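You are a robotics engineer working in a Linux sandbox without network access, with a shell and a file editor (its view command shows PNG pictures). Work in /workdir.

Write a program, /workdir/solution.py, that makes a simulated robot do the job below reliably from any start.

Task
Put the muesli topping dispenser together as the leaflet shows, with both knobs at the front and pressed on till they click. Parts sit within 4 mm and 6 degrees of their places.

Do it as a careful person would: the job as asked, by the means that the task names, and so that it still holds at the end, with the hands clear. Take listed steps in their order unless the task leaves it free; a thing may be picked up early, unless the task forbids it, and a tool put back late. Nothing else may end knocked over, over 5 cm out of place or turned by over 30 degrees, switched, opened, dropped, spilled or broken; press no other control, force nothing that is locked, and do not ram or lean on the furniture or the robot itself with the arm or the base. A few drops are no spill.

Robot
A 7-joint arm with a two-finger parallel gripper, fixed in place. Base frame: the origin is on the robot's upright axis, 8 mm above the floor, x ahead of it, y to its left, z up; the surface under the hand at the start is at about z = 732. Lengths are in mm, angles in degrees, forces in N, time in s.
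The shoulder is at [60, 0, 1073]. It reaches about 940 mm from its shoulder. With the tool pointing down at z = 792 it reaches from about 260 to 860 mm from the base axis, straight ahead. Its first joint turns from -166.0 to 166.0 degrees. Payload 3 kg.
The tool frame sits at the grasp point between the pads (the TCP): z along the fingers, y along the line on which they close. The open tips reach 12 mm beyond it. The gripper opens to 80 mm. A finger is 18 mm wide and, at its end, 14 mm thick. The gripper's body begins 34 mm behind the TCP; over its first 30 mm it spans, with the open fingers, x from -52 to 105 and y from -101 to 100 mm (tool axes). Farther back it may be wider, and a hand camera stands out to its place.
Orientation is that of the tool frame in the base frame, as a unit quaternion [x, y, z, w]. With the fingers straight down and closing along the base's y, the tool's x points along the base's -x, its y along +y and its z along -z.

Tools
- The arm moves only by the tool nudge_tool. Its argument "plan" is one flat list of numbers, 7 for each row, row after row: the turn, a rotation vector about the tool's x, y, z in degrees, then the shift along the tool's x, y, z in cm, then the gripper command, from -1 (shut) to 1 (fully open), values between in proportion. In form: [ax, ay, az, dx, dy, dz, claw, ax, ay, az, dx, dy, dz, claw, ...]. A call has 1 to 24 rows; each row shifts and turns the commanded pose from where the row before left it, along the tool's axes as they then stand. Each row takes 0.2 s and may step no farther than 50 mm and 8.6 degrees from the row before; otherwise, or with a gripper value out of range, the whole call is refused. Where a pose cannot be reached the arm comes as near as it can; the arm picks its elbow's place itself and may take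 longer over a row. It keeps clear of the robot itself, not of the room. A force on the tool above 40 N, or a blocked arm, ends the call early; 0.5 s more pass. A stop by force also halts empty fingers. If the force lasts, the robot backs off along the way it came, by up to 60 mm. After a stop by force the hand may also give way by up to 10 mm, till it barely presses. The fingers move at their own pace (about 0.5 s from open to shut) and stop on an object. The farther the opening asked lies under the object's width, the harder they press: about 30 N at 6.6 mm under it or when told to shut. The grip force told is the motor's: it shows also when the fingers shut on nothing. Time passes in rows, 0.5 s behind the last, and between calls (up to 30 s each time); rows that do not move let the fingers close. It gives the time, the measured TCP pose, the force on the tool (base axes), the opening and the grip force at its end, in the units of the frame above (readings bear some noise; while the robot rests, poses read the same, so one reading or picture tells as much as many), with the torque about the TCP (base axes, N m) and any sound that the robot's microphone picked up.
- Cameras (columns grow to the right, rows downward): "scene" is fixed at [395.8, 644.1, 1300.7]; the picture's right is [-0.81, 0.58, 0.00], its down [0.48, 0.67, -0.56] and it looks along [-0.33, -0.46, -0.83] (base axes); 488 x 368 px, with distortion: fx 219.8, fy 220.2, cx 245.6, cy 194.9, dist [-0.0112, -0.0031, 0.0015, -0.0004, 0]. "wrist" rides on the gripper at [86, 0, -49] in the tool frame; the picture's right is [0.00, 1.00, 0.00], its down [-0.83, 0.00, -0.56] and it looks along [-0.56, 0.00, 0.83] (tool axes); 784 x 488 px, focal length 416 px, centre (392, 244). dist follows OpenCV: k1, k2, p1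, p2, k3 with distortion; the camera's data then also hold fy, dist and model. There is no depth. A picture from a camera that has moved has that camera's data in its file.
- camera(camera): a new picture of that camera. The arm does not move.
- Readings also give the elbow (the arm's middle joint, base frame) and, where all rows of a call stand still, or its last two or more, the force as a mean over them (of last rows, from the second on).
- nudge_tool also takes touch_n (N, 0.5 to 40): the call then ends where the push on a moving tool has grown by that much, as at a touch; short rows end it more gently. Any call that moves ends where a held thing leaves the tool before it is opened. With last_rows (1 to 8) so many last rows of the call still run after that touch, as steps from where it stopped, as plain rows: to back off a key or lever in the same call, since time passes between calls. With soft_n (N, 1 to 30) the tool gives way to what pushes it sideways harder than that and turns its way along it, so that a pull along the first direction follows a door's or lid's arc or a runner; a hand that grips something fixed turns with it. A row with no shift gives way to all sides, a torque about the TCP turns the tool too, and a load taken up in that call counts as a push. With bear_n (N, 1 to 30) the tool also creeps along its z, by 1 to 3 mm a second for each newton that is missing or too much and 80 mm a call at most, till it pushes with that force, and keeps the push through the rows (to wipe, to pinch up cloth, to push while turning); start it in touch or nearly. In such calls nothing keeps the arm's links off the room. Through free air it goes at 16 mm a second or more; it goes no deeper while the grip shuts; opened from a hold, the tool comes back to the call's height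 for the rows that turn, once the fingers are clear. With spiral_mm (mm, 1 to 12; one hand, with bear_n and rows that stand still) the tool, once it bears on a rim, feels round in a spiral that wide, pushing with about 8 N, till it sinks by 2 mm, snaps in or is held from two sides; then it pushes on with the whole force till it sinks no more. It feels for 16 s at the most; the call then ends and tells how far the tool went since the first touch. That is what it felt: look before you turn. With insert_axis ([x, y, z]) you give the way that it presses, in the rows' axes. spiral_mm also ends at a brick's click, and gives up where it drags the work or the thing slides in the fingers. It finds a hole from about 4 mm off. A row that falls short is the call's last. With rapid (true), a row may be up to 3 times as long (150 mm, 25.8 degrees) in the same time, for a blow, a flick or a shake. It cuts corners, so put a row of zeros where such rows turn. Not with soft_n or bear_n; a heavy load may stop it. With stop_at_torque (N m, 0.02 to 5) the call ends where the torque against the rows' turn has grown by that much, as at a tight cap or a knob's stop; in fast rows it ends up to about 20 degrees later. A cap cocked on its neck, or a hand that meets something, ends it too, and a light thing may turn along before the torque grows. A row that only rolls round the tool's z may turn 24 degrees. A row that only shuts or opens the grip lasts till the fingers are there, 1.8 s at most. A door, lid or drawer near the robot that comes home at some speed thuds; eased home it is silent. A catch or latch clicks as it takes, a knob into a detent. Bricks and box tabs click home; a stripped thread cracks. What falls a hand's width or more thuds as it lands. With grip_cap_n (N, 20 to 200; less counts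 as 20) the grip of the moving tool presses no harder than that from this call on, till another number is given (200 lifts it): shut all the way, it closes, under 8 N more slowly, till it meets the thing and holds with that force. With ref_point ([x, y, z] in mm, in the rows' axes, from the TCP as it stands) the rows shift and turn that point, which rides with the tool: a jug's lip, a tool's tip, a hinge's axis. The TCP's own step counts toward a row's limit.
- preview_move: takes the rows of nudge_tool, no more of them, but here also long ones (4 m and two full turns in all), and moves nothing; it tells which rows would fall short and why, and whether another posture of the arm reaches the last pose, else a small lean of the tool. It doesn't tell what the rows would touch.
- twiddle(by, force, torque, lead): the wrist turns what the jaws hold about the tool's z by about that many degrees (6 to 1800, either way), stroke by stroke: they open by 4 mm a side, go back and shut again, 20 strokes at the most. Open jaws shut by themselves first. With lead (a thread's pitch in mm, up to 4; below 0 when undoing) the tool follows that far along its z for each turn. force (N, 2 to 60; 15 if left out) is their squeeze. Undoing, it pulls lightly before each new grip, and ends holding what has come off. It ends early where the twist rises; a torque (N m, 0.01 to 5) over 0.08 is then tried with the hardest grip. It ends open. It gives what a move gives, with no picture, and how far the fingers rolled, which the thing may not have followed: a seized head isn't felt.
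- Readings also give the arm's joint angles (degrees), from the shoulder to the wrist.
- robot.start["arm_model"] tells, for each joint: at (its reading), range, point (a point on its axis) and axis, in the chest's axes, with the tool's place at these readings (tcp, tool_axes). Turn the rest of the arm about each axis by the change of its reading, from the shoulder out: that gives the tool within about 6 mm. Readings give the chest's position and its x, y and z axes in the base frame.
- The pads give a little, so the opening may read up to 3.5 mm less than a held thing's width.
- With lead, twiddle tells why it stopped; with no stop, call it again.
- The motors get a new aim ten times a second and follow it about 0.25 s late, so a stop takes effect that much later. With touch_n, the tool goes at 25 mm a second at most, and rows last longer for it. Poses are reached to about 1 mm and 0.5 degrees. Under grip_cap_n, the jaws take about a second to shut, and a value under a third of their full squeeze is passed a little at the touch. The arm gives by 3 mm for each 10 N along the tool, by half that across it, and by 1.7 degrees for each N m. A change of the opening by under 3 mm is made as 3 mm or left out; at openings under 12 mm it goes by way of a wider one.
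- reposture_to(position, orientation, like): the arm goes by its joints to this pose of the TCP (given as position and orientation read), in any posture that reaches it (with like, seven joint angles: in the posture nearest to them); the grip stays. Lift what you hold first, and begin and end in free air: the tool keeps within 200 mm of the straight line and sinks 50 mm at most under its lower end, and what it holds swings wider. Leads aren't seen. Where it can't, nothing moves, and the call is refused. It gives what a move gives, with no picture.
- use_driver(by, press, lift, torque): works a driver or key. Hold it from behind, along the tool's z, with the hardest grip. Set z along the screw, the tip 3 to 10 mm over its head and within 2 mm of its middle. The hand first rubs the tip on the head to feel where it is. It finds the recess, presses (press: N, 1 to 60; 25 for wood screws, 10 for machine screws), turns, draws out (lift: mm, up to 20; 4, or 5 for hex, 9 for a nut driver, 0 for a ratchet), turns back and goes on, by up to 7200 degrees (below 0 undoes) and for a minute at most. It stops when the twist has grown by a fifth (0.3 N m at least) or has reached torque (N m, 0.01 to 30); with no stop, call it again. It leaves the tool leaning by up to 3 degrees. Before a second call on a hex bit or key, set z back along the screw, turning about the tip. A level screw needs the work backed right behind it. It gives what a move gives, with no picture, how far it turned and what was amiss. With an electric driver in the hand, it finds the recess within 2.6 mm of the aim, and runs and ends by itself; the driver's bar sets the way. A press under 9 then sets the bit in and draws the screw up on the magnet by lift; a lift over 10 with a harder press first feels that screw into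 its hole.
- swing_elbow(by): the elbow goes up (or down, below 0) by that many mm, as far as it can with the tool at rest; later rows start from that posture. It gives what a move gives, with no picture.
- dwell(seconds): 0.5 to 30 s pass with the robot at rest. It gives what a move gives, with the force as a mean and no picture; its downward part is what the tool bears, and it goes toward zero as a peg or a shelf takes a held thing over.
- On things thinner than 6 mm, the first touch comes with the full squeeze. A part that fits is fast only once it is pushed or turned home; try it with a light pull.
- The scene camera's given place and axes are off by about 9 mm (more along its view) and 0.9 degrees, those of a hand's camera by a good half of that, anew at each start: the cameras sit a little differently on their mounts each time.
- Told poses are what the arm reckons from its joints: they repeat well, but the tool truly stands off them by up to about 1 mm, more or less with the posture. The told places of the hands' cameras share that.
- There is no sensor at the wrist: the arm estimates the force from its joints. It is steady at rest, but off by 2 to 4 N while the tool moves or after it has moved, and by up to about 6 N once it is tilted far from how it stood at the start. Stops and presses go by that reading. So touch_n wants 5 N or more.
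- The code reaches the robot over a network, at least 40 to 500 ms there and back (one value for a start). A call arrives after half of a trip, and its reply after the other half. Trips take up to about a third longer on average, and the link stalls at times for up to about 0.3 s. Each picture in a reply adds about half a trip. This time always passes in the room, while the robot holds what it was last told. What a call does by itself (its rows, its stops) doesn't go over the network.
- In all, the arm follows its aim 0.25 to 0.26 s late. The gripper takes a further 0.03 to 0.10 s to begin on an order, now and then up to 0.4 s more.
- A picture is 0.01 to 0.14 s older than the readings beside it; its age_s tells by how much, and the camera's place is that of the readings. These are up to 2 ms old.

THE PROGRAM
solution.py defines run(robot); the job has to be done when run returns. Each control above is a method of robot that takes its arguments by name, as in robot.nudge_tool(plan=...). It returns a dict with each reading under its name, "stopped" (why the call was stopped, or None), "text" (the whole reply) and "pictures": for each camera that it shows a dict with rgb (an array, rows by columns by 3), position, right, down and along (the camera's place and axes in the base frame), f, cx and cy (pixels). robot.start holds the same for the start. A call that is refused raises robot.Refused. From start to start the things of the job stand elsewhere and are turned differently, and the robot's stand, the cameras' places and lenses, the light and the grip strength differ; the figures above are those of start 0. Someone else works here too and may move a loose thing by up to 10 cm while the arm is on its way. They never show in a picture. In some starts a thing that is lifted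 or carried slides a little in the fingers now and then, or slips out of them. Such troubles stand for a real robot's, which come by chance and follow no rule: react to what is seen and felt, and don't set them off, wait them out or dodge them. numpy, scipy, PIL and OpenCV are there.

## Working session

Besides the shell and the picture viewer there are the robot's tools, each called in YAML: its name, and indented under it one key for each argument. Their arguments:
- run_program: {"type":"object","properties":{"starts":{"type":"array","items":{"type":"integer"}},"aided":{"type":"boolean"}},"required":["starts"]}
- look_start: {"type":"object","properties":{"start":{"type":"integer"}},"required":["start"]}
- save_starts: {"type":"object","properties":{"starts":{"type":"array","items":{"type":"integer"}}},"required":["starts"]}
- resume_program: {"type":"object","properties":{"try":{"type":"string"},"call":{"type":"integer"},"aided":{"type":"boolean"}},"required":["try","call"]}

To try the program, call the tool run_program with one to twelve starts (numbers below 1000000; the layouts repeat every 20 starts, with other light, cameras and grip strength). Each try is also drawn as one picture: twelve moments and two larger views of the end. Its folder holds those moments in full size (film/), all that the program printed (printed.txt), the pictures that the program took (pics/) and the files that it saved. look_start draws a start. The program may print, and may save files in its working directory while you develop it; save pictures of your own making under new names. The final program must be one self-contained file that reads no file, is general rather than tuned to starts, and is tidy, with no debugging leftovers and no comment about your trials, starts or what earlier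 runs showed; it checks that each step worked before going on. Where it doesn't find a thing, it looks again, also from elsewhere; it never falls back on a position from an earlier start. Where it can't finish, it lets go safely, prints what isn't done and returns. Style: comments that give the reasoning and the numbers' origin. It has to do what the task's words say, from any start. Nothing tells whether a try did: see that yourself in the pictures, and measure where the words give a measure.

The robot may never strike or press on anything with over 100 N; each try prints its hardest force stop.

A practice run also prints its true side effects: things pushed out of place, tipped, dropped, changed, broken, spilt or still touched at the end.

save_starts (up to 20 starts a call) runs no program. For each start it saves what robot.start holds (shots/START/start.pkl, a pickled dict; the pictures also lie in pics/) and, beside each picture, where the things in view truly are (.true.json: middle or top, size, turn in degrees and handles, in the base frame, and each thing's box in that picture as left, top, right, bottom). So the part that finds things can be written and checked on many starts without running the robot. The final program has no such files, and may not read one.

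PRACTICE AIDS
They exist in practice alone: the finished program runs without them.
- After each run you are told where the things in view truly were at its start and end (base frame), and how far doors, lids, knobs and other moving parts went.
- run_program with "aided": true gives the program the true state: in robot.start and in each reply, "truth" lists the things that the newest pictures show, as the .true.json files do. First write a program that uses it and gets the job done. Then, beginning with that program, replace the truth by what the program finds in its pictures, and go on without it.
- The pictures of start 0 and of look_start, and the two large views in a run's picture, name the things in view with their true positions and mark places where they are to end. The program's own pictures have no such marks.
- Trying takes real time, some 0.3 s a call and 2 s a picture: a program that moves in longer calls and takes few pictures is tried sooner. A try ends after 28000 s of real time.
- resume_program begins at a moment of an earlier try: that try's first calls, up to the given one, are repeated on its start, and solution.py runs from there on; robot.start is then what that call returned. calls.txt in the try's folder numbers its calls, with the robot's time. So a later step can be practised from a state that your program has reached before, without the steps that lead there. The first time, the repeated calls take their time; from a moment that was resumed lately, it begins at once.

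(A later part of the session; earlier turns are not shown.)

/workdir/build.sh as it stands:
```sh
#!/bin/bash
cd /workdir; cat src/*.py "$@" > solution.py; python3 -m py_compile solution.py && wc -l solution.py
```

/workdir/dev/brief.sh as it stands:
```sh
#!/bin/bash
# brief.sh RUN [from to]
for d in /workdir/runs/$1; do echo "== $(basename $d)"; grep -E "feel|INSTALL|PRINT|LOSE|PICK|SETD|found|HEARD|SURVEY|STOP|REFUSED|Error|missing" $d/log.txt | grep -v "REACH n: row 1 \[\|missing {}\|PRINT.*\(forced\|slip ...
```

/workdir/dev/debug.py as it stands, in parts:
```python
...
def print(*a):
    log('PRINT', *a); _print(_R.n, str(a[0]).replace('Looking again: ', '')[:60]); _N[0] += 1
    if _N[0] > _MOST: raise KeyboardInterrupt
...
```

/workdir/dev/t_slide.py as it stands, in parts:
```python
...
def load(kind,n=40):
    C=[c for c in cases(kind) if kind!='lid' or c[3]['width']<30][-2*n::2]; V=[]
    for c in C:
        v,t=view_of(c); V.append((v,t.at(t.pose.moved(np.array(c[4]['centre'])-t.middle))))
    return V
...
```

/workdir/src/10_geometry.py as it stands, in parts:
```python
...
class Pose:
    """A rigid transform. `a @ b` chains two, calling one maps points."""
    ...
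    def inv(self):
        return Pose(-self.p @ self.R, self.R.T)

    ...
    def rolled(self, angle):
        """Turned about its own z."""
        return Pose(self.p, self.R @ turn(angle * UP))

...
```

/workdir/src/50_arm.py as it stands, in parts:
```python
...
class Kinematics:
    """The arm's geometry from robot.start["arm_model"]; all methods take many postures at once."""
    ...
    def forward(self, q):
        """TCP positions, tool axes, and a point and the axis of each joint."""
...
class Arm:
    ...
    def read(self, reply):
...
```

```bash
cd /workdir && cat runs/04[6-9]_*/log.txt runs/050_*/log.txt runs/05[89]_*/log.txt | grep "  level \[" | awk '{print $NF, $(NF-2), $(NF-4)}' | sort -n | awk 'NR<=14{printf "clr %s a %s m %s; ", $1,$2,$3} END{print NR}'; for b in '04[6-9]*' '05[089]*'; do echo $b; dev/brief.sh "$b" 40 | grep -oE "I[0-9]+( touch| \[[-0-9.]+\])+ snap" | awk '{n=gsub(/\[/,"["); c[n]++} END{for(k in c) printf "%s tries: %s; ", k, c[k]; print ""}'; done
```

```text
clr -14 a 23 m 6; clr -14 a 23 m 6; clr -13 a 23 m 6; clr -13 a 23 m 6; clr -13 a 23 m 6; clr -8 a 27 m 4; clr -8 a 27 m 4; clr -7 a 27 m 4; clr -6 a 24 m 6; clr -6 a 24 m 6; clr -6 a 24 m 7; clr -5 a 29 m 2; clr -5 a 29 m 2; clr -4 a 27 m 9; 272
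04[6-9]*
1 tries: 76; 3 tries: 4; 
05[089]*
1 tries: 54; 2 tries: 2; 3 tries: 2; 
```

```bash
cd /workdir && grep -H "  level \[" runs/04[6-9]_*/log.txt runs/050_*/log.txt runs/05[89]_*/log.txt | awk '$NF<5' | sed 's/runs.//; s/.log.txt//' | cut -c1-130; grep -H "STOP\|REFUSED" runs/04[6-9]_*/log.txt runs/050_*/log.txt runs/05[89]_*/log.txt | grep -v "22051\|held thing\|as much as" | sed 's/runs.//; s/.log.txt//' | cut -c1-150 | head -20
```

```text
046_start111:131   level [ -0.5  88.   63.  128.5 158.4  76.2 -68.2] margin 6 alpha 23 clr -13
046_start111:173   level [ -8.2  73.6  59.  131.7 157.4  69.6 -53.1] margin 7 alpha 36 clr 4
046_start111:225   level [  1.4  82.8  61.3 130.  160.3  78.2 -63. ] margin 4 alpha 27 clr -8
046_start113:123   level [-76.   71.3  46.  160.2 144.5  92.  -59.1] margin 14 alpha 32 clr 4
046_start114:142   level [-15.9  81.2  59.  139.9 155.1  78.1 -64.9] margin 9 alpha 27 clr -4
046_start114:234   level [-14.2  78.5  58.1 141.4 156.4  81.1 -60.8] margin 8 alpha 29 clr -1
046_start118:124   level [-17.6  70.   53.2 153.4 150.5  83.4 -55.3] margin 14 alpha 34 clr 2
047_start120:120   level [-10.8  76.2  54.4 143.5 153.1  82.  -58.4] margin 11 alpha 32 clr -1
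047_start120:212   level [-11.4  76.1  54.2 144.6 152.8  82.4 -58.3] margin 11 alpha 32 clr 0
047_start122:144   level [ -8.5  76.   59.4 130.7 157.5  70.2 -56. ] margin 6 alpha 34 clr 1
047_start123:215   level [-35.9  70.4  55.1 141.4 148.7  70.1 -50.5] margin 15 alpha 40 clr 3
047_start127:215   level [-31.3  79.9  56.8 142.9 154.2  81.8 -61.8] margin 10 alpha 28 clr 4
047_start128:122   level [-24.9  86.2  62.8 129.9 157.3  73.6 -66.1] margin 7 alpha 24 clr -6
047_start128:213   level [-22.   79.2  61.1 131.4 160.9  75.8 -60.4] margin 3 alpha 30 clr 4
048_start2031:148   level [ -0.8  87.9  62.9 129.  157.8  76.2 -68.8] margin 6 alpha 23 clr -13
048_start2031:190   level [ -8.4  73.7  59.1 131.8 157.5  70.1 -53.3] margin 6 alpha 36 clr 4
048_start2031:244   level [  1.3  83.1  61.7 129.7 160.5  77.7 -63.1] margin 4 alpha 27 clr -7
048_start4033:123   level [-76.2  72.1  45.5 160.  143.7  91.9 -59.5] margin 14 alpha 31 clr 1
048_start5034:144   level [-15.5  80.4  58.8 140.3 155.2  78.8 -63.4] margin 9 alpha 28 clr -2
048_start5034:236   level [-14.3  77.9  58.1 141.1 155.8  80.3 -60.3] margin 8 alpha 30 clr -0
048_start9038:120   level [-16.5  69.1  53.  153.7 151.2  84.6 -54.8] margin 13 alpha 35 clr 3
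048_start9038:330   level [-34.2  67.2  53.6 153.  141.6  70.1 -50.9] margin 21 alpha 39 clr 4
049_start11040:124   level [-11.2  76.6  54.8 143.9 153.6  82.1 -58.4] margin 10 alpha 31 clr 1
049_start11040:215   level [-10.5  74.5  54.1 144.6 153.8  82.7 -56.8] margin 10 alpha 33 clr 3
049_start13042:138   level [ -8.5  75.8  59.3 131.3 157.3  70.9 -55.4] margin 7 alpha 35 clr 2
049_start18047:122   level [-31.3  80.1  57.4 141.8 154.5  80.6 -62.4] margin 10 alpha 28 clr 1
049_start18047:422   level [-31.4  79.9  56.6 142.6 153.7  81.1 -61.5] margin 10 alpha 28 clr 1
049_start19048:120   level [-24.9  86.6  63.  129.5 157.5  73.1 -66.3] margin 6 alpha 24 clr -6
049_start19048:214   level [-21.8  79.4  61.1 131.4 160.8  76.5 -60.4] margin 3 alpha 29 clr 3
050_start24053:131   level [-75.1  71.   45.8 160.3 144.9  93.2 -58.7] margin 14 alpha 32 clr 4
050_start25054:158   level [-15.4  81.   58.8 140.2 155.3  79.3 -60.7] margin 9 alpha 27 clr -3
050_start25054:247   level [-14.6  78.   58.2 141.5 156.2  79.8 -60.6] margin 8 alpha 29 clr 1
050_start29058:172   level [-34.5  67.2  54.2 152.2 140.9  68.2 -50.1] margin 22 alpha 40 clr 4
058_start31060:134   level [-11.3  76.6  54.8 143.7 153.   81.5 -58.3] margin 11 alpha 32 clr 1
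058_start31060:225   level [-11.5  76.7  54.4 144.5 153.   82.5 -58.7] margin 11 alpha 31 clr -1
058_start32061:132   level [-28.2  77.8  52.3 153.9 148.3  86.7 -63.7] margin 16 alpha 27 clr 3
058_start33062:138   level [ -8.5  75.9  59.3 131.1 157.6  70.8 -55.3] margin 6 alpha 34 clr 1
058_start34063:243   level [-35.7  70.2  55.1 141.2 149.1  70.  -50.2] margin 15 alpha 40 clr 4
058_start600040:140   level [-10.7  76.5  54.7 143.7 153.8  82.2 -58. ] margin 10 alpha 32 clr 1
058_start600040:230   level [-10.1  75.1  54.  144.4 153.7  83.2 -56.8] margin 10 alpha 33 clr 2
058_start600060:164   level [-10.8  75.9  54.7 143.9 153.6  82.  -58.1] margin 10 alpha 32 clr 1
058_start600060:254   level [-11.2  76.6  54.3 144.3 153.1  82.7 -58.6] margin 11 alpha 32 clr -2
058_start600091:139   level [ -0.8  88.1  63.  128.7 157.9  75.8 -66.7] margin 6 alpha 23 clr -13
058_start600091:181   level [ -8.4  73.7  59.1 131.8 157.2  69.6 -53.7] margin 7 alpha 36 clr 4
058_start600091:234   level [  2.8  80.8  60.9 130.  162.1  79.1 -61.3] margin 2 alpha 29 clr -5
058_start600371:172   level [ -0.5  88.   62.9 128.6 157.8  76.1 -68.9] margin 6 alpha 23 clr -14
058_start600371:214   level [ -8.2  73.5  59.  131.8 157.4  69.8 -53. ] margin 7 alpha 36 clr 4
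058_start600371:268   level [  1.8  82.6  61.3 129.6 160.4  77.9 -62.6] margin 4 alpha 27 clr -8
059_start38067:227   level [-31.6  80.   56.7 142.8 153.7  81.5 -61.7] margin 10 alpha 28 clr 3
059_start39068:180   level [-24.8  86.1  62.9 129.8 157.7  73.1 -65.8] margin 6 alpha 24 clr -6
059_start39068:286   level [-22.3  79.9  61.3 132.1 160.5  77.2 -61.1] margin 4 alpha 29 clr 3
059_start42071:136   level [ -0.5  87.9  62.9 128.5 158.1  76.  -66.5] margin 6 alpha 23 clr -14
059_start42071:232   level [  2.8  80.4  60.8 130.1 161.9  78.8 -61.1] margin 2 alpha 29 clr -5
059_start44073:128   level [-75.8  71.8  45.  160.3 143.1  92.6 -61.3] margin 14 alpha 31 clr 1
059_start45074:136   level [-15.5  80.9  58.7 140.4 155.2  79.2 -63.4] margin 9 alpha 27 clr -4
059_start45074:227   level [-14.5  78.   58.1 141.6 156.4  80.4 -60.4] margin 8 alpha 29 clr 1
046_start111:127 STOP REACH n: row 1 [ -3.9  85.6  69.4 132.8 164.   75.  -72.3] [261.1 601.7 905.5]
046_start111:169 STOP REACH n: row 1 [-13.   69.4  66.3 135.6 163.5  66.7 -55.5] [346.2 544.8 904.3]
046_start111:211 STOP REACH n: row 1 [  3.5  75.7  59.  135.6 163.8  83.9 -58. ] [241.7 573.  846. ]
046_start114:138 STOP REACH n: row 1 [-18.9  75.3  66.9 144.7 163.8  77.  -65.1] [326.9 504.  905. ]
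046_start119:120 STOP REACH n: row 1 [-43.2  62.1  65.6 156.3 163.8  81.5 -54.2] [438.8 334.7 906.1]
047_start120:116 STOP REACH n: row 1 [-12.7  65.7  62.3 148.9 163.2  81.4 -55.3] [283.7 493.  885.5]
047_start121:124 STOP REACH n: row 1 [-28.5  62.8  63.7 160.3 163.2  87.8 -56.4] [324.4 401.4 901. ]
047_start122:140 STOP REACH n: row 1 [-13.   72.2  66.6 135.1 163.6  67.9 -58.9] [347.  547.7 902.7]
047_start127:120 STOP REACH n: row 1 [-33.9  72.4  65.3 147.  163.7  80.  -61.3] [442.1 404.  898.4]
047_start128:118 STOP REACH n: row 1 [-28.4  84.1  69.6 133.9 163.5  72.  -70. ] [476.  471.6 910.1]
047_start128:198 STOP REACH n: row 1 [-20.1  72.   58.6 137.2 163.8  81.9 -55.4] [447.6 450.5 850.9]
048_start10039:120 STOP REACH n: row 1 [-43.4  62.   65.9 156.3 164.   81.3 -53.9] [439.7 334.5 907.3]
048_start2031:144 STOP REACH n: row 1 [ -4.1  85.6  69.2 133.  163.6  74.9 -72.9] [260.6 600.8 905.6]
048_start2031:186 STOP REACH n: row 1 [-13.1  69.6  66.4 135.8 163.6  67.1 -55.8] [346.7 544.3 905.6]
048_start2031:228 STOP REACH n: row 1 [  3.   76.   59.3 135.5 163.5  83.4 -58.3] [242.7 573.8 847.4]
048_start5034:140 STOP REACH n: row 1 [-18.8  73.8  66.6 145.1 163.8  77.4 -63.8] [327.7 501.4 905.4]
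049_start11040:120 STOP REACH n: row 1 [-13.1  65.6  62.7 149.2 163.8  81.3 -54.8] [284.9 491.6 887.8]
049_start12041:120 STOP REACH n: row 1 [-28.8  62.4  64.  160.4 163.2  87.5 -56.2] [325.  401.  903.3]
049_start13042:134 STOP REACH n: row 1 [-13.   72.   66.5 135.3 163.6  68.1 -58.3] [346.9 546.6 902.2]
049_start18047:118 STOP REACH n: row 1 [-34.1  72.   65.4 147.2 163.8  79.8 -61.1] [442.1 402.8 898.8]
```

```bash
cd /workdir && awk '$1>=128 && $1<=140' runs/059_start42071/log.txt | cut -c1-130 | grep -E "feel|level|STOP"; cat > /tmp/p.py <<'E'

def run(robot):
    np.set_printoptions(suppress=True,precision=1,linewidth=200)
    r=robot.dwell(seconds=1); print(r['position'],r['wrist_force'],r['ft_torque'],r['joint angles'])
    robot.camera(camera='scene')
E
./build.sh /tmp/p.py; cat > /tmp/m.py <<'E'
import pickle,numpy as np,glob
for f in ('10_geometry','20_shape','30_vision','40_scene','50_arm'): exec(open(f'/workdir/src/{f}.py').read())
np.set_printoptions(suppress=True,precision=0,linewidth=200)
k=Kinematics(pickle.load(open(f'shots/11/start.pkl','rb')))
S=Pose((325,605,787-38)).rolled(-34).inv()
P,A=(x[0] for x in k.forward([ -0.5,87.9,62.9,128.5,158.1,76.,-66.5])[2:])
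print(S(P[3]),S(P[5]),S(P[5]+130*A[5]),S(P[5]+130*A[5]-100*A[4]),100*A[5]@S.R.T,100*A[4]@S.R.T)
E
python3 /tmp/m.py
```

```text
132 STOP REACH n: row 1 [ -3.9  85.3  69.  132.8 163.8  74.8 -71. ] [261.4 600.9 903.4]
136   feel short -0.93 [-0.4  0.3 -0.9] F [ 1.9 -0.4 -0.6]
136   level [ -0.5  87.9  62.9 128.5 158.1  76.  -66.5] margin 6 alpha 23 clr -14
1946 solution.py
[ 342. -413.  298.] [  29. -245.  131.] [  80. -245.   12.] [ 169. -270.   50.] [ 39.   0. -92.] [-89.  24. -38.]
```

resume_program:
  try: "059_start42071"
  call: 136

```text
start 42071: the program ran to its end; ended at 262 s after 2 calls; force stops 0; side effects: md wheel0 is still touched; picture: runs/060_start42071/film.png
truly, at the start (base frame, mm): cream chute middle [15.0, 736.0, 788.0], turned -76.0 degrees; green paddle wheel middle [546.0, 448.0, 798.0], turned -37.0 degrees; clear hopper middle [50.0, 833.0, 808.0], turned -30.0 degrees; hopper lid middle [602.0, 523.0, 768.0], turned -37.0 degrees; cream chute middle [85.0, 674.0, 788.0], turned -30.0 degrees; green paddle wheel middle [627.0, 387.0, 798.0], turned -37.0 degrees; clear hopper middle [133.0, 726.0, 808.0], turned -16.0 degrees; hopper lid middle [683.0, 463.0, 768.0], turned -37.0 degrees; black knob middle [490.0, 372.0, 764.0], turned 143.0 degrees; black knob middle [571.0, 312.0, 764.0], turned 143.0 degrees; dispenser stand middle [325.0, 605.0, 787.0], turned -34.0 degrees
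truly, at the end (base frame, mm): cream chute middle [285.0, 637.0, 839.0], turned -34.0 degrees; green paddle wheel middle [281.0, 631.0, 846.0], turned 146.0 degrees; clear hopper middle [50.0, 833.0, 808.0], turned -30.0 degrees; hopper lid middle [602.0, 523.0, 768.0], turned -37.0 degrees; cream chute middle [370.0, 580.0, 839.0], turned -34.0 degrees; green paddle wheel middle [627.0, 387.0, 798.0], turned -37.0 degrees; clear hopper middle [133.0, 726.0, 808.0], turned -16.0 degrees; hopper lid middle [683.0, 463.0, 768.0], turned -37.0 degrees; black knob middle [490.0, 372.0, 764.0], turned 143.0 degrees; black knob middle [571.0, 312.0, 764.0], turned 143.0 degrees; dispenser stand middle [325.0, 605.0, 787.0], turned -34.0 degrees; chute tray middle [68.0, 754.0, 755.0], turned -30.0 degrees; wheel rest middle [586.0, 417.0, 761.0], turned -37.0 degrees; wheel tray middle [586.0, 417.0, 755.0], turned -37.0 degrees; topping dispenser leaflet middle [571.0, 865.0, 877.0], turned -26.0 degrees
[261.2, 601.9, 846.1] [2.7, -0.2, 2.5] [0.05, 0.23, 0.42] [-0.5, 87.9, 62.9, 128.5, 158.1, 76.0, -66.5]
```

```bash
cd /workdir && python3 -c "
from PIL import Image; import glob
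f=sorted(glob.glob('runs/060_start42071/pics/*scene.png'))[-1]; Image.open(f).resize((976,736),Image.LANCZOS).save('/tmp/a.png')"; ./build.sh; python3 -m pyflakes solution.py 2>/dev/null; awk 'length>120' solution.py | wc -l; grep -n -i -E "open\(|trial[^s]|start [0-9]|earlier|debug|truth" solution.py
```

```text
1941 solution.py
0
```

View /tmp/a.png

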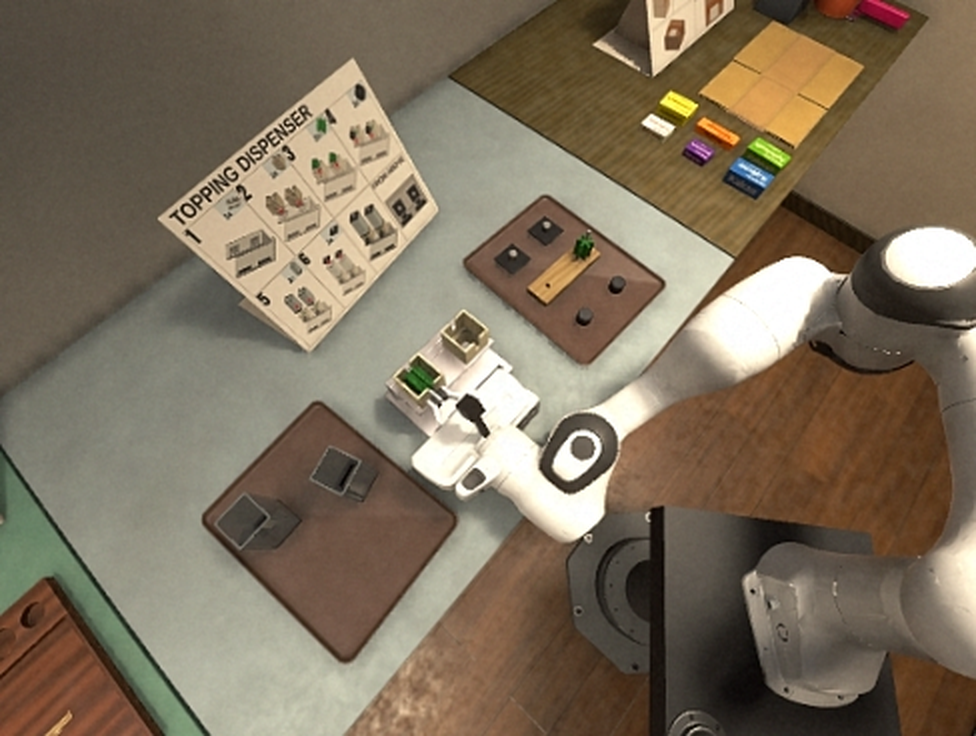

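run_program:
  starts: [47076,48077,49078,50079,51080,52081,53082,54083,55084,56085]

```text
start 47076: the program ran to its end; ended at 669 s after 405 calls; force stops 0; side effects: none; picture: runs/061_start47076/film.png
truly, at the start (base frame, mm): cream chute middle [162.0, 655.0, 786.0], turned -123.0 degrees; green paddle wheel middle [688.0, 364.0, 796.0], turned -33.0 degrees; clear hopper middle [238.0, 764.0, 806.0], turned -33.0 degrees; hopper lid middle [734.0, 441.0, 767.0], turned -33.0 degrees; cream chute middle [284.0, 593.0, 786.0], turned -33.0 degrees; green paddle wheel middle [758.0, 253.0, 790.0], turned 148.0 degrees; clear hopper middle [296.0, 721.0, 806.0], turned -103.0 degrees; hopper lid middle [821.0, 384.0, 767.0], turned -33.0 degrees; black knob middle [635.0, 290.0, 763.0], turned 147.0 degrees; black knob middle [722.0, 234.0, 763.0], turned 147.0 degrees
truly, at the end (base frame, mm): cream chute middle [461.0, 552.0, 834.0], turned 144.0 degrees; green paddle wheel middle [536.0, 488.0, 841.0], turned 145.0 degrees; clear hopper middle [461.0, 553.0, 912.0], turned -36.0 degrees; hopper lid middle [461.0, 553.0, 971.0], turned -126.0 degrees; cream chute middle [541.0, 495.0, 834.0], turned -36.0 degrees; green paddle wheel middle [458.0, 547.0, 841.0], turned -35.0 degrees; clear hopper middle [541.0, 496.0, 912.0], turned -35.0 degrees; hopper lid middle [541.0, 495.0, 971.0], turned -35.0 degrees; black knob middle [438.0, 518.0, 841.0], turned -35.0 degrees; black knob middle [516.0, 460.0, 841.0], turned -35.0 degrees; dispenser stand middle [498.0, 519.0, 785.0], turned -36.0 degrees; chute tray middle [255.0, 685.0, 755.0], turned -33.0 degrees
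The dispenser is assembled and both knobs have clicked.

start 48077: the program ran to its end; ended at 664 s after 411 calls; force stops 0; side effects: none; picture: runs/061_start48077/film.png
truly, at the start (base frame, mm): cream chute middle [213.0, 544.0, 786.0], turned -51.0 degrees; green paddle wheel middle [631.0, 87.0, 797.0], turned -51.0 degrees; clear hopper middle [302.0, 606.0, 808.0], turned -87.0 degrees; hopper lid middle [704.0, 143.0, 764.0], turned -51.0 degrees; cream chute middle [277.0, 496.0, 786.0], turned -33.0 degrees; green paddle wheel middle [699.0, 2.0, 797.0], turned -51.0 degrees; clear hopper middle [365.0, 532.0, 808.0], turned -133.0 degrees; hopper lid middle [769.0, 62.0, 764.0], turned -51.0 degrees; black knob middle [561.0, 28.0, 760.0], turned 129.0 degrees; black knob middle [627.0, -53.0, 760.0], turned 129.0 degrees; chute tray middle [294.0, 537.0, 750.0], turned -51.0 degrees; dispenser stand middle [490.0, 300.0, 785.0], turned -53.0 degrees
truly, at the end (base frame, mm): cream chute middle [528.0, 261.0, 841.0], turned -53.0 degrees; green paddle wheel middle [454.0, 340.0, 850.0], turned 127.0 degrees; clear hopper middle [462.0, 347.0, 930.0], turned -143.0 degrees; hopper lid middle [462.0, 348.0, 997.0], turned 37.0 degrees; cream chute middle [462.0, 347.0, 841.0], turned -53.0 degrees; green paddle wheel middle [521.0, 255.0, 850.0], turned 127.0 degrees; clear hopper middle [529.0, 261.0, 930.0], turned 127.0 degrees; hopper lid middle [528.0, 261.0, 997.0], turned -53.0 degrees; black knob middle [423.0, 317.0, 850.0], turned -53.0 degrees; black knob middle [490.0, 232.0, 850.0], turned -53.0 degrees; dispenser stand middle [491.0, 300.0, 785.0], turned -53.0 degrees
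The dispenser is assembled and both knobs have clicked.

start 49078: the program ran to its end; ended at 675 s after 397 calls; force stops 0; side effects: none; picture: runs/061_start49078/film.png
truly, at the start (base frame, mm): cream chute middle [0.0, 573.0, 787.0], turned -35.0 degrees; green paddle wheel middle [513.0, 314.0, 796.0], turned -38.0 degrees; clear hopper middle [71.0, 642.0, 806.0], turned 45.0 degrees; hopper lid middle [567.0, 391.0, 767.0], turned -38.0 degrees; cream chute middle [97.0, 506.0, 787.0], turned -35.0 degrees; green paddle wheel middle [589.0, 254.0, 796.0], turned -38.0 degrees; clear hopper middle [134.0, 592.0, 806.0], turned 157.0 degrees; hopper lid middle [651.0, 324.0, 767.0], turned -38.0 degrees; black knob middle [451.0, 243.0, 763.0], turned 142.0 degrees; black knob middle [535.0, 177.0, 763.0], turned 142.0 degrees; chute tray middle [83.0, 588.0, 755.0], turned -35.0 degrees; dispenser stand middle [332.0, 441.0, 786.0], turned -35.0 degrees
truly, at the end (base frame, mm): cream chute middle [296.0, 474.0, 835.0], turned -35.0 degrees; green paddle wheel middle [291.0, 468.0, 843.0], turned 145.0 degrees; clear hopper middle [296.0, 474.0, 914.0], turned 55.0 degrees; hopper lid middle [296.0, 473.0, 974.0], turned -35.0 degrees; cream chute middle [375.0, 418.0, 835.0], turned -35.0 degrees; green paddle wheel middle [372.0, 413.0, 843.0], turned 144.0 degrees; clear hopper middle [375.0, 418.0, 914.0], turned 55.0 degrees; hopper lid middle [376.0, 418.0, 974.0], turned -35.0 degrees; black knob middle [271.0, 439.0, 843.0], turned -35.0 degrees; black knob middle [351.0, 385.0, 843.0], turned -36.0 degrees; dispenser stand middle [333.0, 442.0, 786.0], turned -35.0 degrees; chute tray middle [83.0, 588.0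, 755.0], turned -35.0 degrees
The dispenser is assembled and both knobs have clicked.

start 50079: the program ran to its end; ended at 725 s after 397 calls; force stops 0; side effects: none; picture: runs/061_start50079/film.png
truly, at the start (base frame, mm): cream chute middle [258.0, 547.0, 783.0], turned -95.0 degrees; green paddle wheel middle [590.0, 109.0, 794.0], turned -57.0 degrees; clear hopper middle [316.0, 626.0, 805.0], turned 74.0 degrees; hopper lid middle [669.0, 155.0, 761.0], turned -57.0 degrees; cream chute middle [319.0, 465.0, 783.0], turned -51.0 degrees; green paddle wheel middle [649.0, 19.0, 794.0], turned -57.0 degrees; clear hopper middle [432.0, 524.0, 805.0], turned 50.0 degrees; hopper lid middle [722.0, 73.0, 761.0], turned -57.0 degrees; black knob middle [517.0, 55.0, 757.0], turned 123.0 degrees; black knob middle [570.0, -26.0, 757.0], turned 123.0 degrees; dispenser stand middle [501.0, 309.0, 782.0], turned -59.0 degrees; chute tray middle [330.0, 542.0, 748.0], turned -51.0 degrees
truly, at the end (base frame, mm): cream chute middle [478.0, 359.0, 837.0], turned -59.0 degrees; green paddle wheel middle [471.0, 355.0, 845.0], turned 120.0 degrees; clear hopper middle [478.0, 360.0, 924.0], turned 31.0 degrees; hopper lid middle [479.0, 360.0, 990.0], turned 31.0 degrees; cream chute middle [533.0, 265.0, 837.0], turned -59.0 degrees; green paddle wheel middle [526.0, 261.0, 845.0], turned 121.0 degrees; clear hopper middle [534.0, 266.0, 924.0], turned 30.0 degrees; hopper lid middle [534.0, 266.0, 990.0], turned -59.0 degrees; black knob middle [438.0, 335.0, 845.0], turned -60.0 degrees; black knob middle [493.0, 241.0, 845.0], turned -59.0 degrees; dispenser stand middle [501.0, 309.0, 782.0], turned -59.0 degrees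; chute tray middle [330.0, 542.0, 748.0], turned -51.0 degrees
The dispenser is assembled and both knobs have clicked.

start 51080: the program ran to its end; ended at 761 s after 396 calls; force stops 0; side effects: none; picture: runs/061_start51080/film.png
truly, at the start (base frame, mm): cream chute middle [41.0, 653.0, 771.0], turned -144.0 degrees; green paddle wheel middle [545.0, 323.0, 781.0], turned -34.0 degrees; clear hopper middle [78.0, 760.0, 791.0], turned -39.0 degrees; hopper lid middle [594.0, 401.0, 751.0], turned -34.0 degrees; cream chute middle [118.0, 593.0, 771.0], turned -165.0 degrees; green paddle wheel middle [628.0, 268.0, 781.0], turned -34.0 degrees; clear hopper middle [137.0, 696.0, 791.0], turned 63.0 degrees; hopper lid middle [681.0, 343.0, 751.0], turned -34.0 degrees; black knob middle [492.0, 248.0, 747.0], turned 146.0 degrees; black knob middle [579.0, 190.0, 747.0], turned 146.0 degrees; chute tray middle [86.0, 679.0, 738.0], turned -39.0 degrees
truly, at the end (base frame, mm): cream chute middle [309.0, 528.0, 821.0], turned -36.0 degrees; green paddle wheel middle [304.0, 521.0, 829.0], turned 144.0 degrees; clear hopper middle [309.0, 529.0, 902.0], turned -36.0 degrees; hopper lid middle [309.0, 529.0, 963.0], turned -37.0 degrees; cream chute middle [389.0, 469.0, 821.0], turned 144.0 degrees; green paddle wheel middle [384.0, 463.0, 829.0], turned 144.0 degrees; clear hopper middle [389.0, 470.0, 902.0], turned 54.0 degrees; hopper lid middle [388.0, 470.0, 963.0], turned -36.0 degrees; black knob middle [283.0, 492.0, 829.0], turned -36.0 degrees; black knob middle [363.0, 434.0, 829.0], turned -36.0 degrees; dispenser stand middle [346.0, 495.0, 770.0], turned -36.0 degrees
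The dispenser is assembled and both knobs have clicked.

start 52081: the program ran to its end; ended at 767 s after 405 calls; force stops 0; side effects: none; picture: runs/061_start52081/film.png
truly, at the start (base frame, mm): cream chute middle [111.0, 594.0, 777.0], turned 23.0 degrees; green paddle wheel middle [522.0, 142.0, 781.0], turned -23.0 degrees; clear hopper middle [174.0, 660.0, 799.0], turned -41.0 degrees; hopper lid middle [591.0, 282.0, 755.0], turned -45.0 degrees; cream chute middle [164.0, 505.0, 777.0], turned 138.0 degrees; green paddle wheel middle [605.0, 141.0, 788.0], turned -45.0 degrees; clear hopper middle [219.0, 568.0, 799.0], turned -147.0 degrees; hopper lid middle [668.0, 205.0, 755.0], turned -45.0 degrees; black knob middle [464.0, 156.0, 751.0], turned 135.0 degrees; black knob middle [541.0, 78.0, 751.0], turned 135.0 degrees; chute tray middle [182.0, 578.0, 741.0], turned -41.0 degrees
truly, at the end (base frame, mm): cream chute middle [359.0, 434.0, 832.0], turned 133.0 degrees; green paddle wheel middle [352.0, 427.0, 840.0], turned 133.0 degrees; clear hopper middle [358.0, 434.0, 920.0], turned -47.0 degrees; hopper lid middle [358.0, 433.0, 987.0], turned 43.0 degrees; cream chute middle [432.0, 353.0, 832.0], turned 133.0 degrees; green paddle wheel middle [426.0, 348.0, 840.0], turned 133.0 degrees; clear hopper middle [432.0, 353.0, 920.0], turned -137.0 degrees; hopper lid middle [432.0, 353.0, 987.0], turned -47.0 degrees; black knob middle [323.0, 401.0, 840.0], turned -47.0 degrees; black knob middle [397.0, 322.0, 840.0], turned -47.0 degrees; dispenser stand middle [392.0, 390.0, 777.0], turned -47.0 degrees; chute tray middle [182.0, 578.0, 741.0], turned -41.0 degrees
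The dispenser is assembled and both knobs have clicked.

start 53082: the program ran to its end; ended at 727 s after 399 calls; force stops 0; side effects: none; picture: runs/061_start53082/film.png
truly, at the start (base frame, mm): cream chute middle [77.0, 725.0, 785.0], turned -86.0 degrees; green paddle wheel middle [624.0, 379.0, 796.0], turned -45.0 degrees; clear hopper middle [159.0, 775.0, 806.0], turned -56.0 degrees; hopper lid middle [687.0, 446.0, 765.0], turned -45.0 degrees; cream chute middle [187.0, 660.0, 785.0], turned 157.0 degrees; green paddle wheel middle [696.0, 307.0, 796.0], turned -45.0 degrees; clear hopper middle [248.0, 737.0, 806.0], turned -33.0 degrees; hopper lid middle [763.0, 371.0, 765.0], turned -45.0 degrees; black knob middle [557.0, 315.0, 761.0], turned 135.0 degrees; black knob middle [633.0, 239.0, 761.0], turned 135.0 degrees; dispenser stand middle [412.0, 549.0, 784.0], turned -35.0 degrees
truly, at the end (base frame, mm): cream chute middle [374.0, 584.0, 836.0], turned -35.0 degrees; green paddle wheel middle [370.0, 577.0, 844.0], turned 145.0 degrees; clear hopper middle [375.0, 584.0, 919.0], turned -125.0 degrees; hopper lid middle [375.0, 584.0, 982.0], turned -35.0 degrees; cream chute middle [457.0, 525.0, 836.0], turned 144.0 degrees; green paddle wheel middle [452.0, 519.0, 844.0], turned 144.0 degrees; clear hopper middle [457.0, 525.0, 919.0], turned -35.0 degrees; hopper lid middle [457.0, 526.0, 982.0], turned -35.0 degrees; black knob middle [349.0, 547.0, 844.0], turned -35.0 degrees; black knob middle [431.0, 489.0, 844.0], turned -36.0 degrees; dispenser stand middle [413.0, 550.0, 784.0], turned -35.0 degrees
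The dispenser is assembled and both knobs have clicked.

start 54083: the program ran to its end; ended at 662 s after 395 calls; force stops 0; side effects: none; picture: runs/061_start54083/film.png
truly, at the start (base frame, mm): cream chute middle [308.0, 558.0, 778.0], turned 137.0 degrees; green paddle wheel middle [632.0, 130.0, 782.0], turned -50.0 degrees; clear hopper middle [386.0, 615.0, 797.0], turned -129.0 degrees; hopper lid middle [754.0, 204.0, 758.0], turned -54.0 degrees; cream chute middle [374.0, 496.0, 778.0], turned -147.0 degrees; green paddle wheel middle [745.0, 67.0, 788.0], turned -54.0 degrees; clear hopper middle [417.0, 547.0, 797.0], turned -48.0 degrees; hopper lid middle [821.0, 114.0, 758.0], turned -54.0 degrees; black knob middle [611.0, 99.0, 754.0], turned 126.0 degrees; black knob middle [678.0, 9.0, 754.0], turned 126.0 degrees; dispenser stand middle [537.0, 350.0, 777.0], turned -50.0 degrees; wheel rest middle [716.0, 106.0, 752.0], turned -54.0 degrees; wheel tray middle [716.0, 106.0, 746.0], turned -54.0 degrees
truly, at the end (base frame, mm): cream chute middle [511.0, 392.0, 826.0], turned 130.0 degrees; green paddle wheel middle [505.0, 387.0, 833.0], turned 130.0 degrees; clear hopper middle [511.0, 393.0, 904.0], turned -140.0 degrees; hopper lid middle [512.0, 393.0, 964.0], turned 40.0 degrees; cream chute middle [574.0, 317.0, 826.0], turned 130.0 degrees; green paddle wheel middle [568.0, 311.0, 833.0], turned 129.0 degrees; clear hopper middle [574.0, 316.0, 904.0], turned -140.0 degrees; hopper lid middle [573.0, 316.0, 964.0], turned -50.0 degrees; black knob middle [478.0, 365.0, 833.0], turned -50.0 degrees; black knob middle [541.0, 289.0, 833.0], turned -51.0 degrees; dispenser stand middle [538.0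, 351.0, 777.0], turned -50.0 degrees; chute tray middle [334.0, 555.0, 746.0], turned -48.0 degrees
The dispenser is assembled and both knobs have clicked.

start 55084: the program ran to its end; ended at 1000 s after 530 calls; force stops 0; side effects: none; picture: runs/061_start55084/film.png
truly, at the start (base frame, mm): cream chute middle [155.0, 622.0, 778.0], turned -37.0 degrees; green paddle wheel middle [634.0, 276.0, 788.0], turned -38.0 degrees; clear hopper middle [207.0, 672.0, 798.0], turned 131.0 degrees; hopper lid middle [690.0, 355.0, 757.0], turned -38.0 degrees; cream chute middle [253.0, 586.0, 778.0], turned 128.0 degrees; green paddle wheel middle [715.0, 213.0, 788.0], turned -38.0 degrees; clear hopper middle [326.0, 647.0, 798.0], turned -37.0 degrees; hopper lid middle [778.0, 286.0, 757.0], turned -38.0 degrees; black knob middle [571.0, 202.0, 753.0], turned 142.0 degrees; black knob middle [659.0, 134.0, 753.0], turned 142.0 degrees; dispenser stand middle [467.0, 452.0, 777.0], turned -43.0 degrees; chute tray middle [241.0, 635.0, 744.0], turned -37.0 degrees
truly, at the end (base frame, mm): cream chute middle [508.0, 422.0, 829.0], turned -43.0 degrees; green paddle wheel middle [428.0, 486.0, 836.0], turned 138.0 degrees; clear hopper middle [508.0, 422.0, 911.0], turned 138.0 degrees; hopper lid middle [432.0, 492.0, 974.0], turned 47.0 degrees; cream chute middle [433.0, 491.0, 829.0], turned 138.0 degrees; green paddle wheel middle [502.0, 414.0, 836.0], turned 137.0 degrees; clear hopper middle [433.0, 492.0, 911.0], turned -132.0 degrees; hopper lid middle [507.0, 422.0, 974.0], turned -42.0 degrees; black knob middle [403.0, 459.0, 836.0], turned -42.0 degrees; black knob middle [477.0, 387.0, 836.0], turned -43.0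 degrees; dispenser stand middle [467.0, 453.0, 777.0], turned -43.0 degrees; chute tray middle [241.0, 635.0, 744.0], turned -37.0 degrees
Looking again: stopped in row 3: the held thing left the tool; the commanded pose is now the measured one.
Looking again: the hopper has slipped out.
Looking again: stopped in row 4: the held thing left the tool; the commanded pose is now the measured one.
Looking again: the lid has slipped out.
The dispenser is assembled and both knobs have clicked.

start 56085: the program ran to its end; ended at 634 s after 390 calls; force stops 0; side effects: none; picture: runs/061_start56085/film.png
truly, at the start (base frame, mm): cream chute middle [172.0, 493.0, 774.0], turned 91.0 degrees; green paddle wheel middle [637.0, 179.0, 785.0], turned -39.0 degrees; clear hopper middle [238.0, 645.0, 795.0], turned -59.0 degrees; hopper lid middle [696.0, 260.0, 754.0], turned -39.0 degrees; cream chute middle [242.0, 454.0, 774.0], turned -41.0 degrees; green paddle wheel middle [716.0, 116.0, 785.0], turned -39.0 degrees; clear hopper middle [325.0, 549.0, 795.0], turned -41.0 degrees; hopper lid middle [781.0, 191.0, 754.0], turned -39.0 degrees; black knob middle [571.0, 104.0, 750.0], turned 141.0 degrees; black knob middle [656.0, 36.0, 750.0], turned 141.0 degrees; chute tray middle [238.0, 541.0, 741.0], turned -41.0 degrees; dispenser stand middle [470.0, 359.0, 774.0], turned -41.0 degrees
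truly, at the end (base frame, mm): cream chute middle [437.0, 397.0, 825.0], turned 139.0 degrees; green paddle wheel middle [432.0, 391.0, 833.0], turned 140.0 degrees; clear hopper middle [436.0, 397.0, 907.0], turned -41.0 degrees; hopper lid middle [437.0, 396.0, 969.0], turned -41.0 degrees; cream chute middle [513.0, 331.0, 825.0], turned -41.0 degrees; green paddle wheel middle [507.0, 324.0, 833.0], turned 138.0 degrees; clear hopper middle [513.0, 330.0, 907.0], turned -41.0 degrees; hopper lid middle [514.0, 331.0, 969.0], turned -41.0 degrees; black knob middle [408.0, 363.0, 833.0], turned -40.0 degrees; black knob middle [483.0, 297.0, 833.0], turned -42.0 degrees; dispenser stand middle [471.0, 360.0, 774.0], turned -41.0 degrees; chute tray middle [238.0, 541.0, 741.0], turned -41.0 degrees
The dispenser is assembled and both knobs have clicked.
```

```bash
cd /workdir && wc -l solution.py && python -c "import ast;ast.parse(open('solution.py').read());print('ok')" && cat src/*.py | diff - solution.py && echo same && grep -nE "open\(|pickle|\.save\(|imwrite|truth|TODO|debug" solution.py | head -20; ls runs/061_start55084
```

```text
1941 solution.py
ok
same
calls.txt
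film
film.png
pics
printed.txt
solution.py
```

View /workdir/runs/061_start55084/film.png

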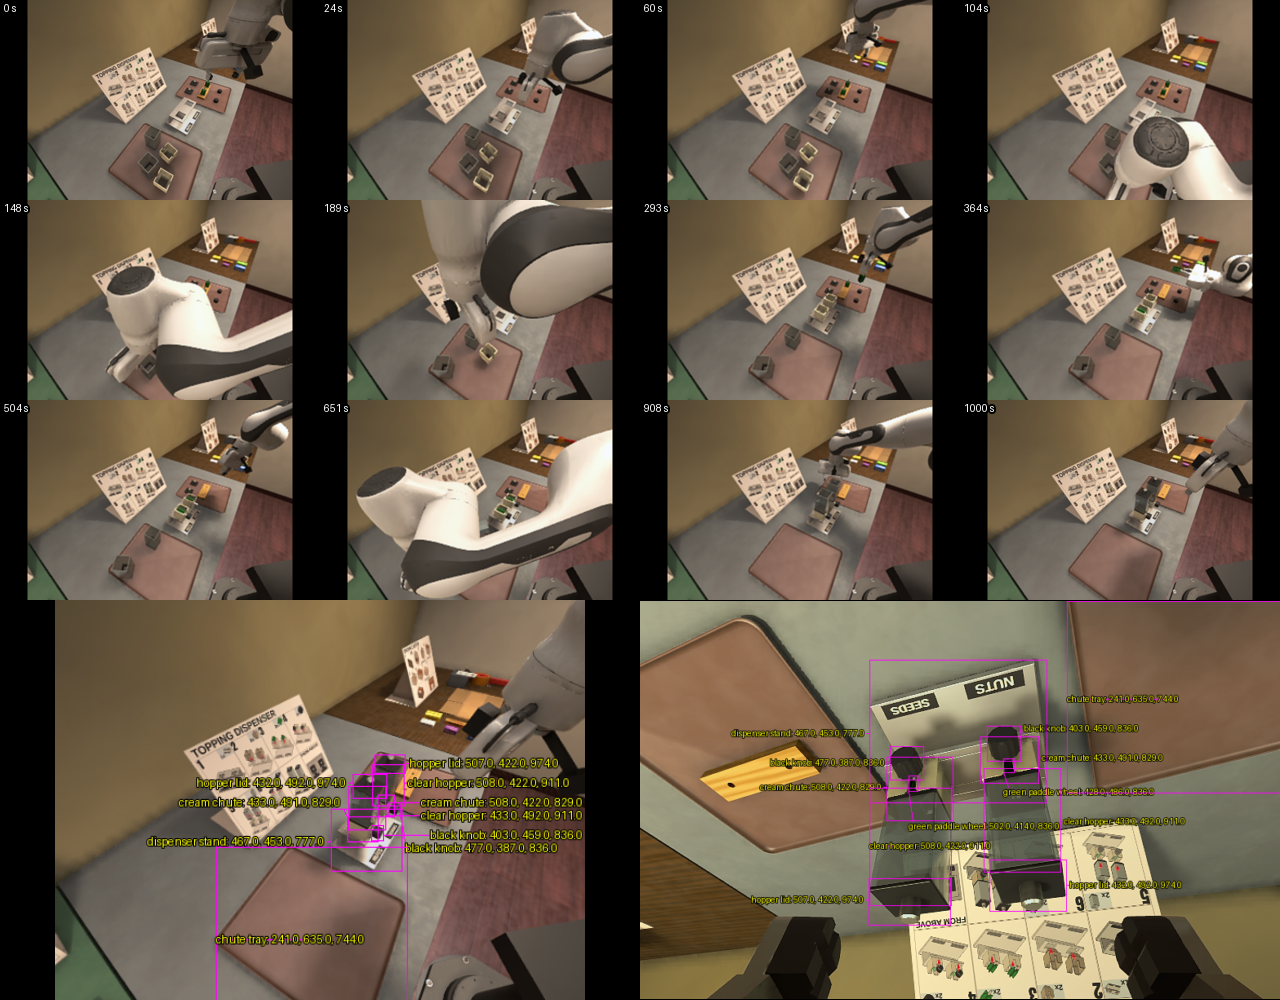

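```bash
cd /workdir && for d in runs/061_*; do echo "== $d $(cmp -s $d/solution.py solution.py && echo same-file || echo DIFFERENT)"; cat $d/printed.txt | cut -c1-200 | tail -25; done
```

```text
== runs/061_start47076 same-file
The dispenser is assembled and both knobs have clicked.
== runs/061_start48077 same-file
The dispenser is assembled and both knobs have clicked.
== runs/061_start49078 same-file
The dispenser is assembled and both knobs have clicked.
== runs/061_start50079 same-file
The dispenser is assembled and both knobs have clicked.
== runs/061_start51080 same-file
The dispenser is assembled and both knobs have clicked.
== runs/061_start52081 same-file
The dispenser is assembled and both knobs have clicked.
== runs/061_start53082 same-file
The dispenser is assembled and both knobs have clicked.
== runs/061_start54083 same-file
The dispenser is assembled and both knobs have clicked.
== runs/061_start55084 same-file
Looking again: stopped in row 3: the held thing left the tool; the commanded pose is now the measured one.
Looking again: the hopper has slipped out.
Looking again: stopped in row 4: the held thing left the tool; the commanded pose is now the measured one.
Looking again: the lid has slipped out.
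The dispenser is assembled and both knobs have clicked.
== runs/061_start56085 same-file
The dispenser is assembled and both knobs have clicked.
```

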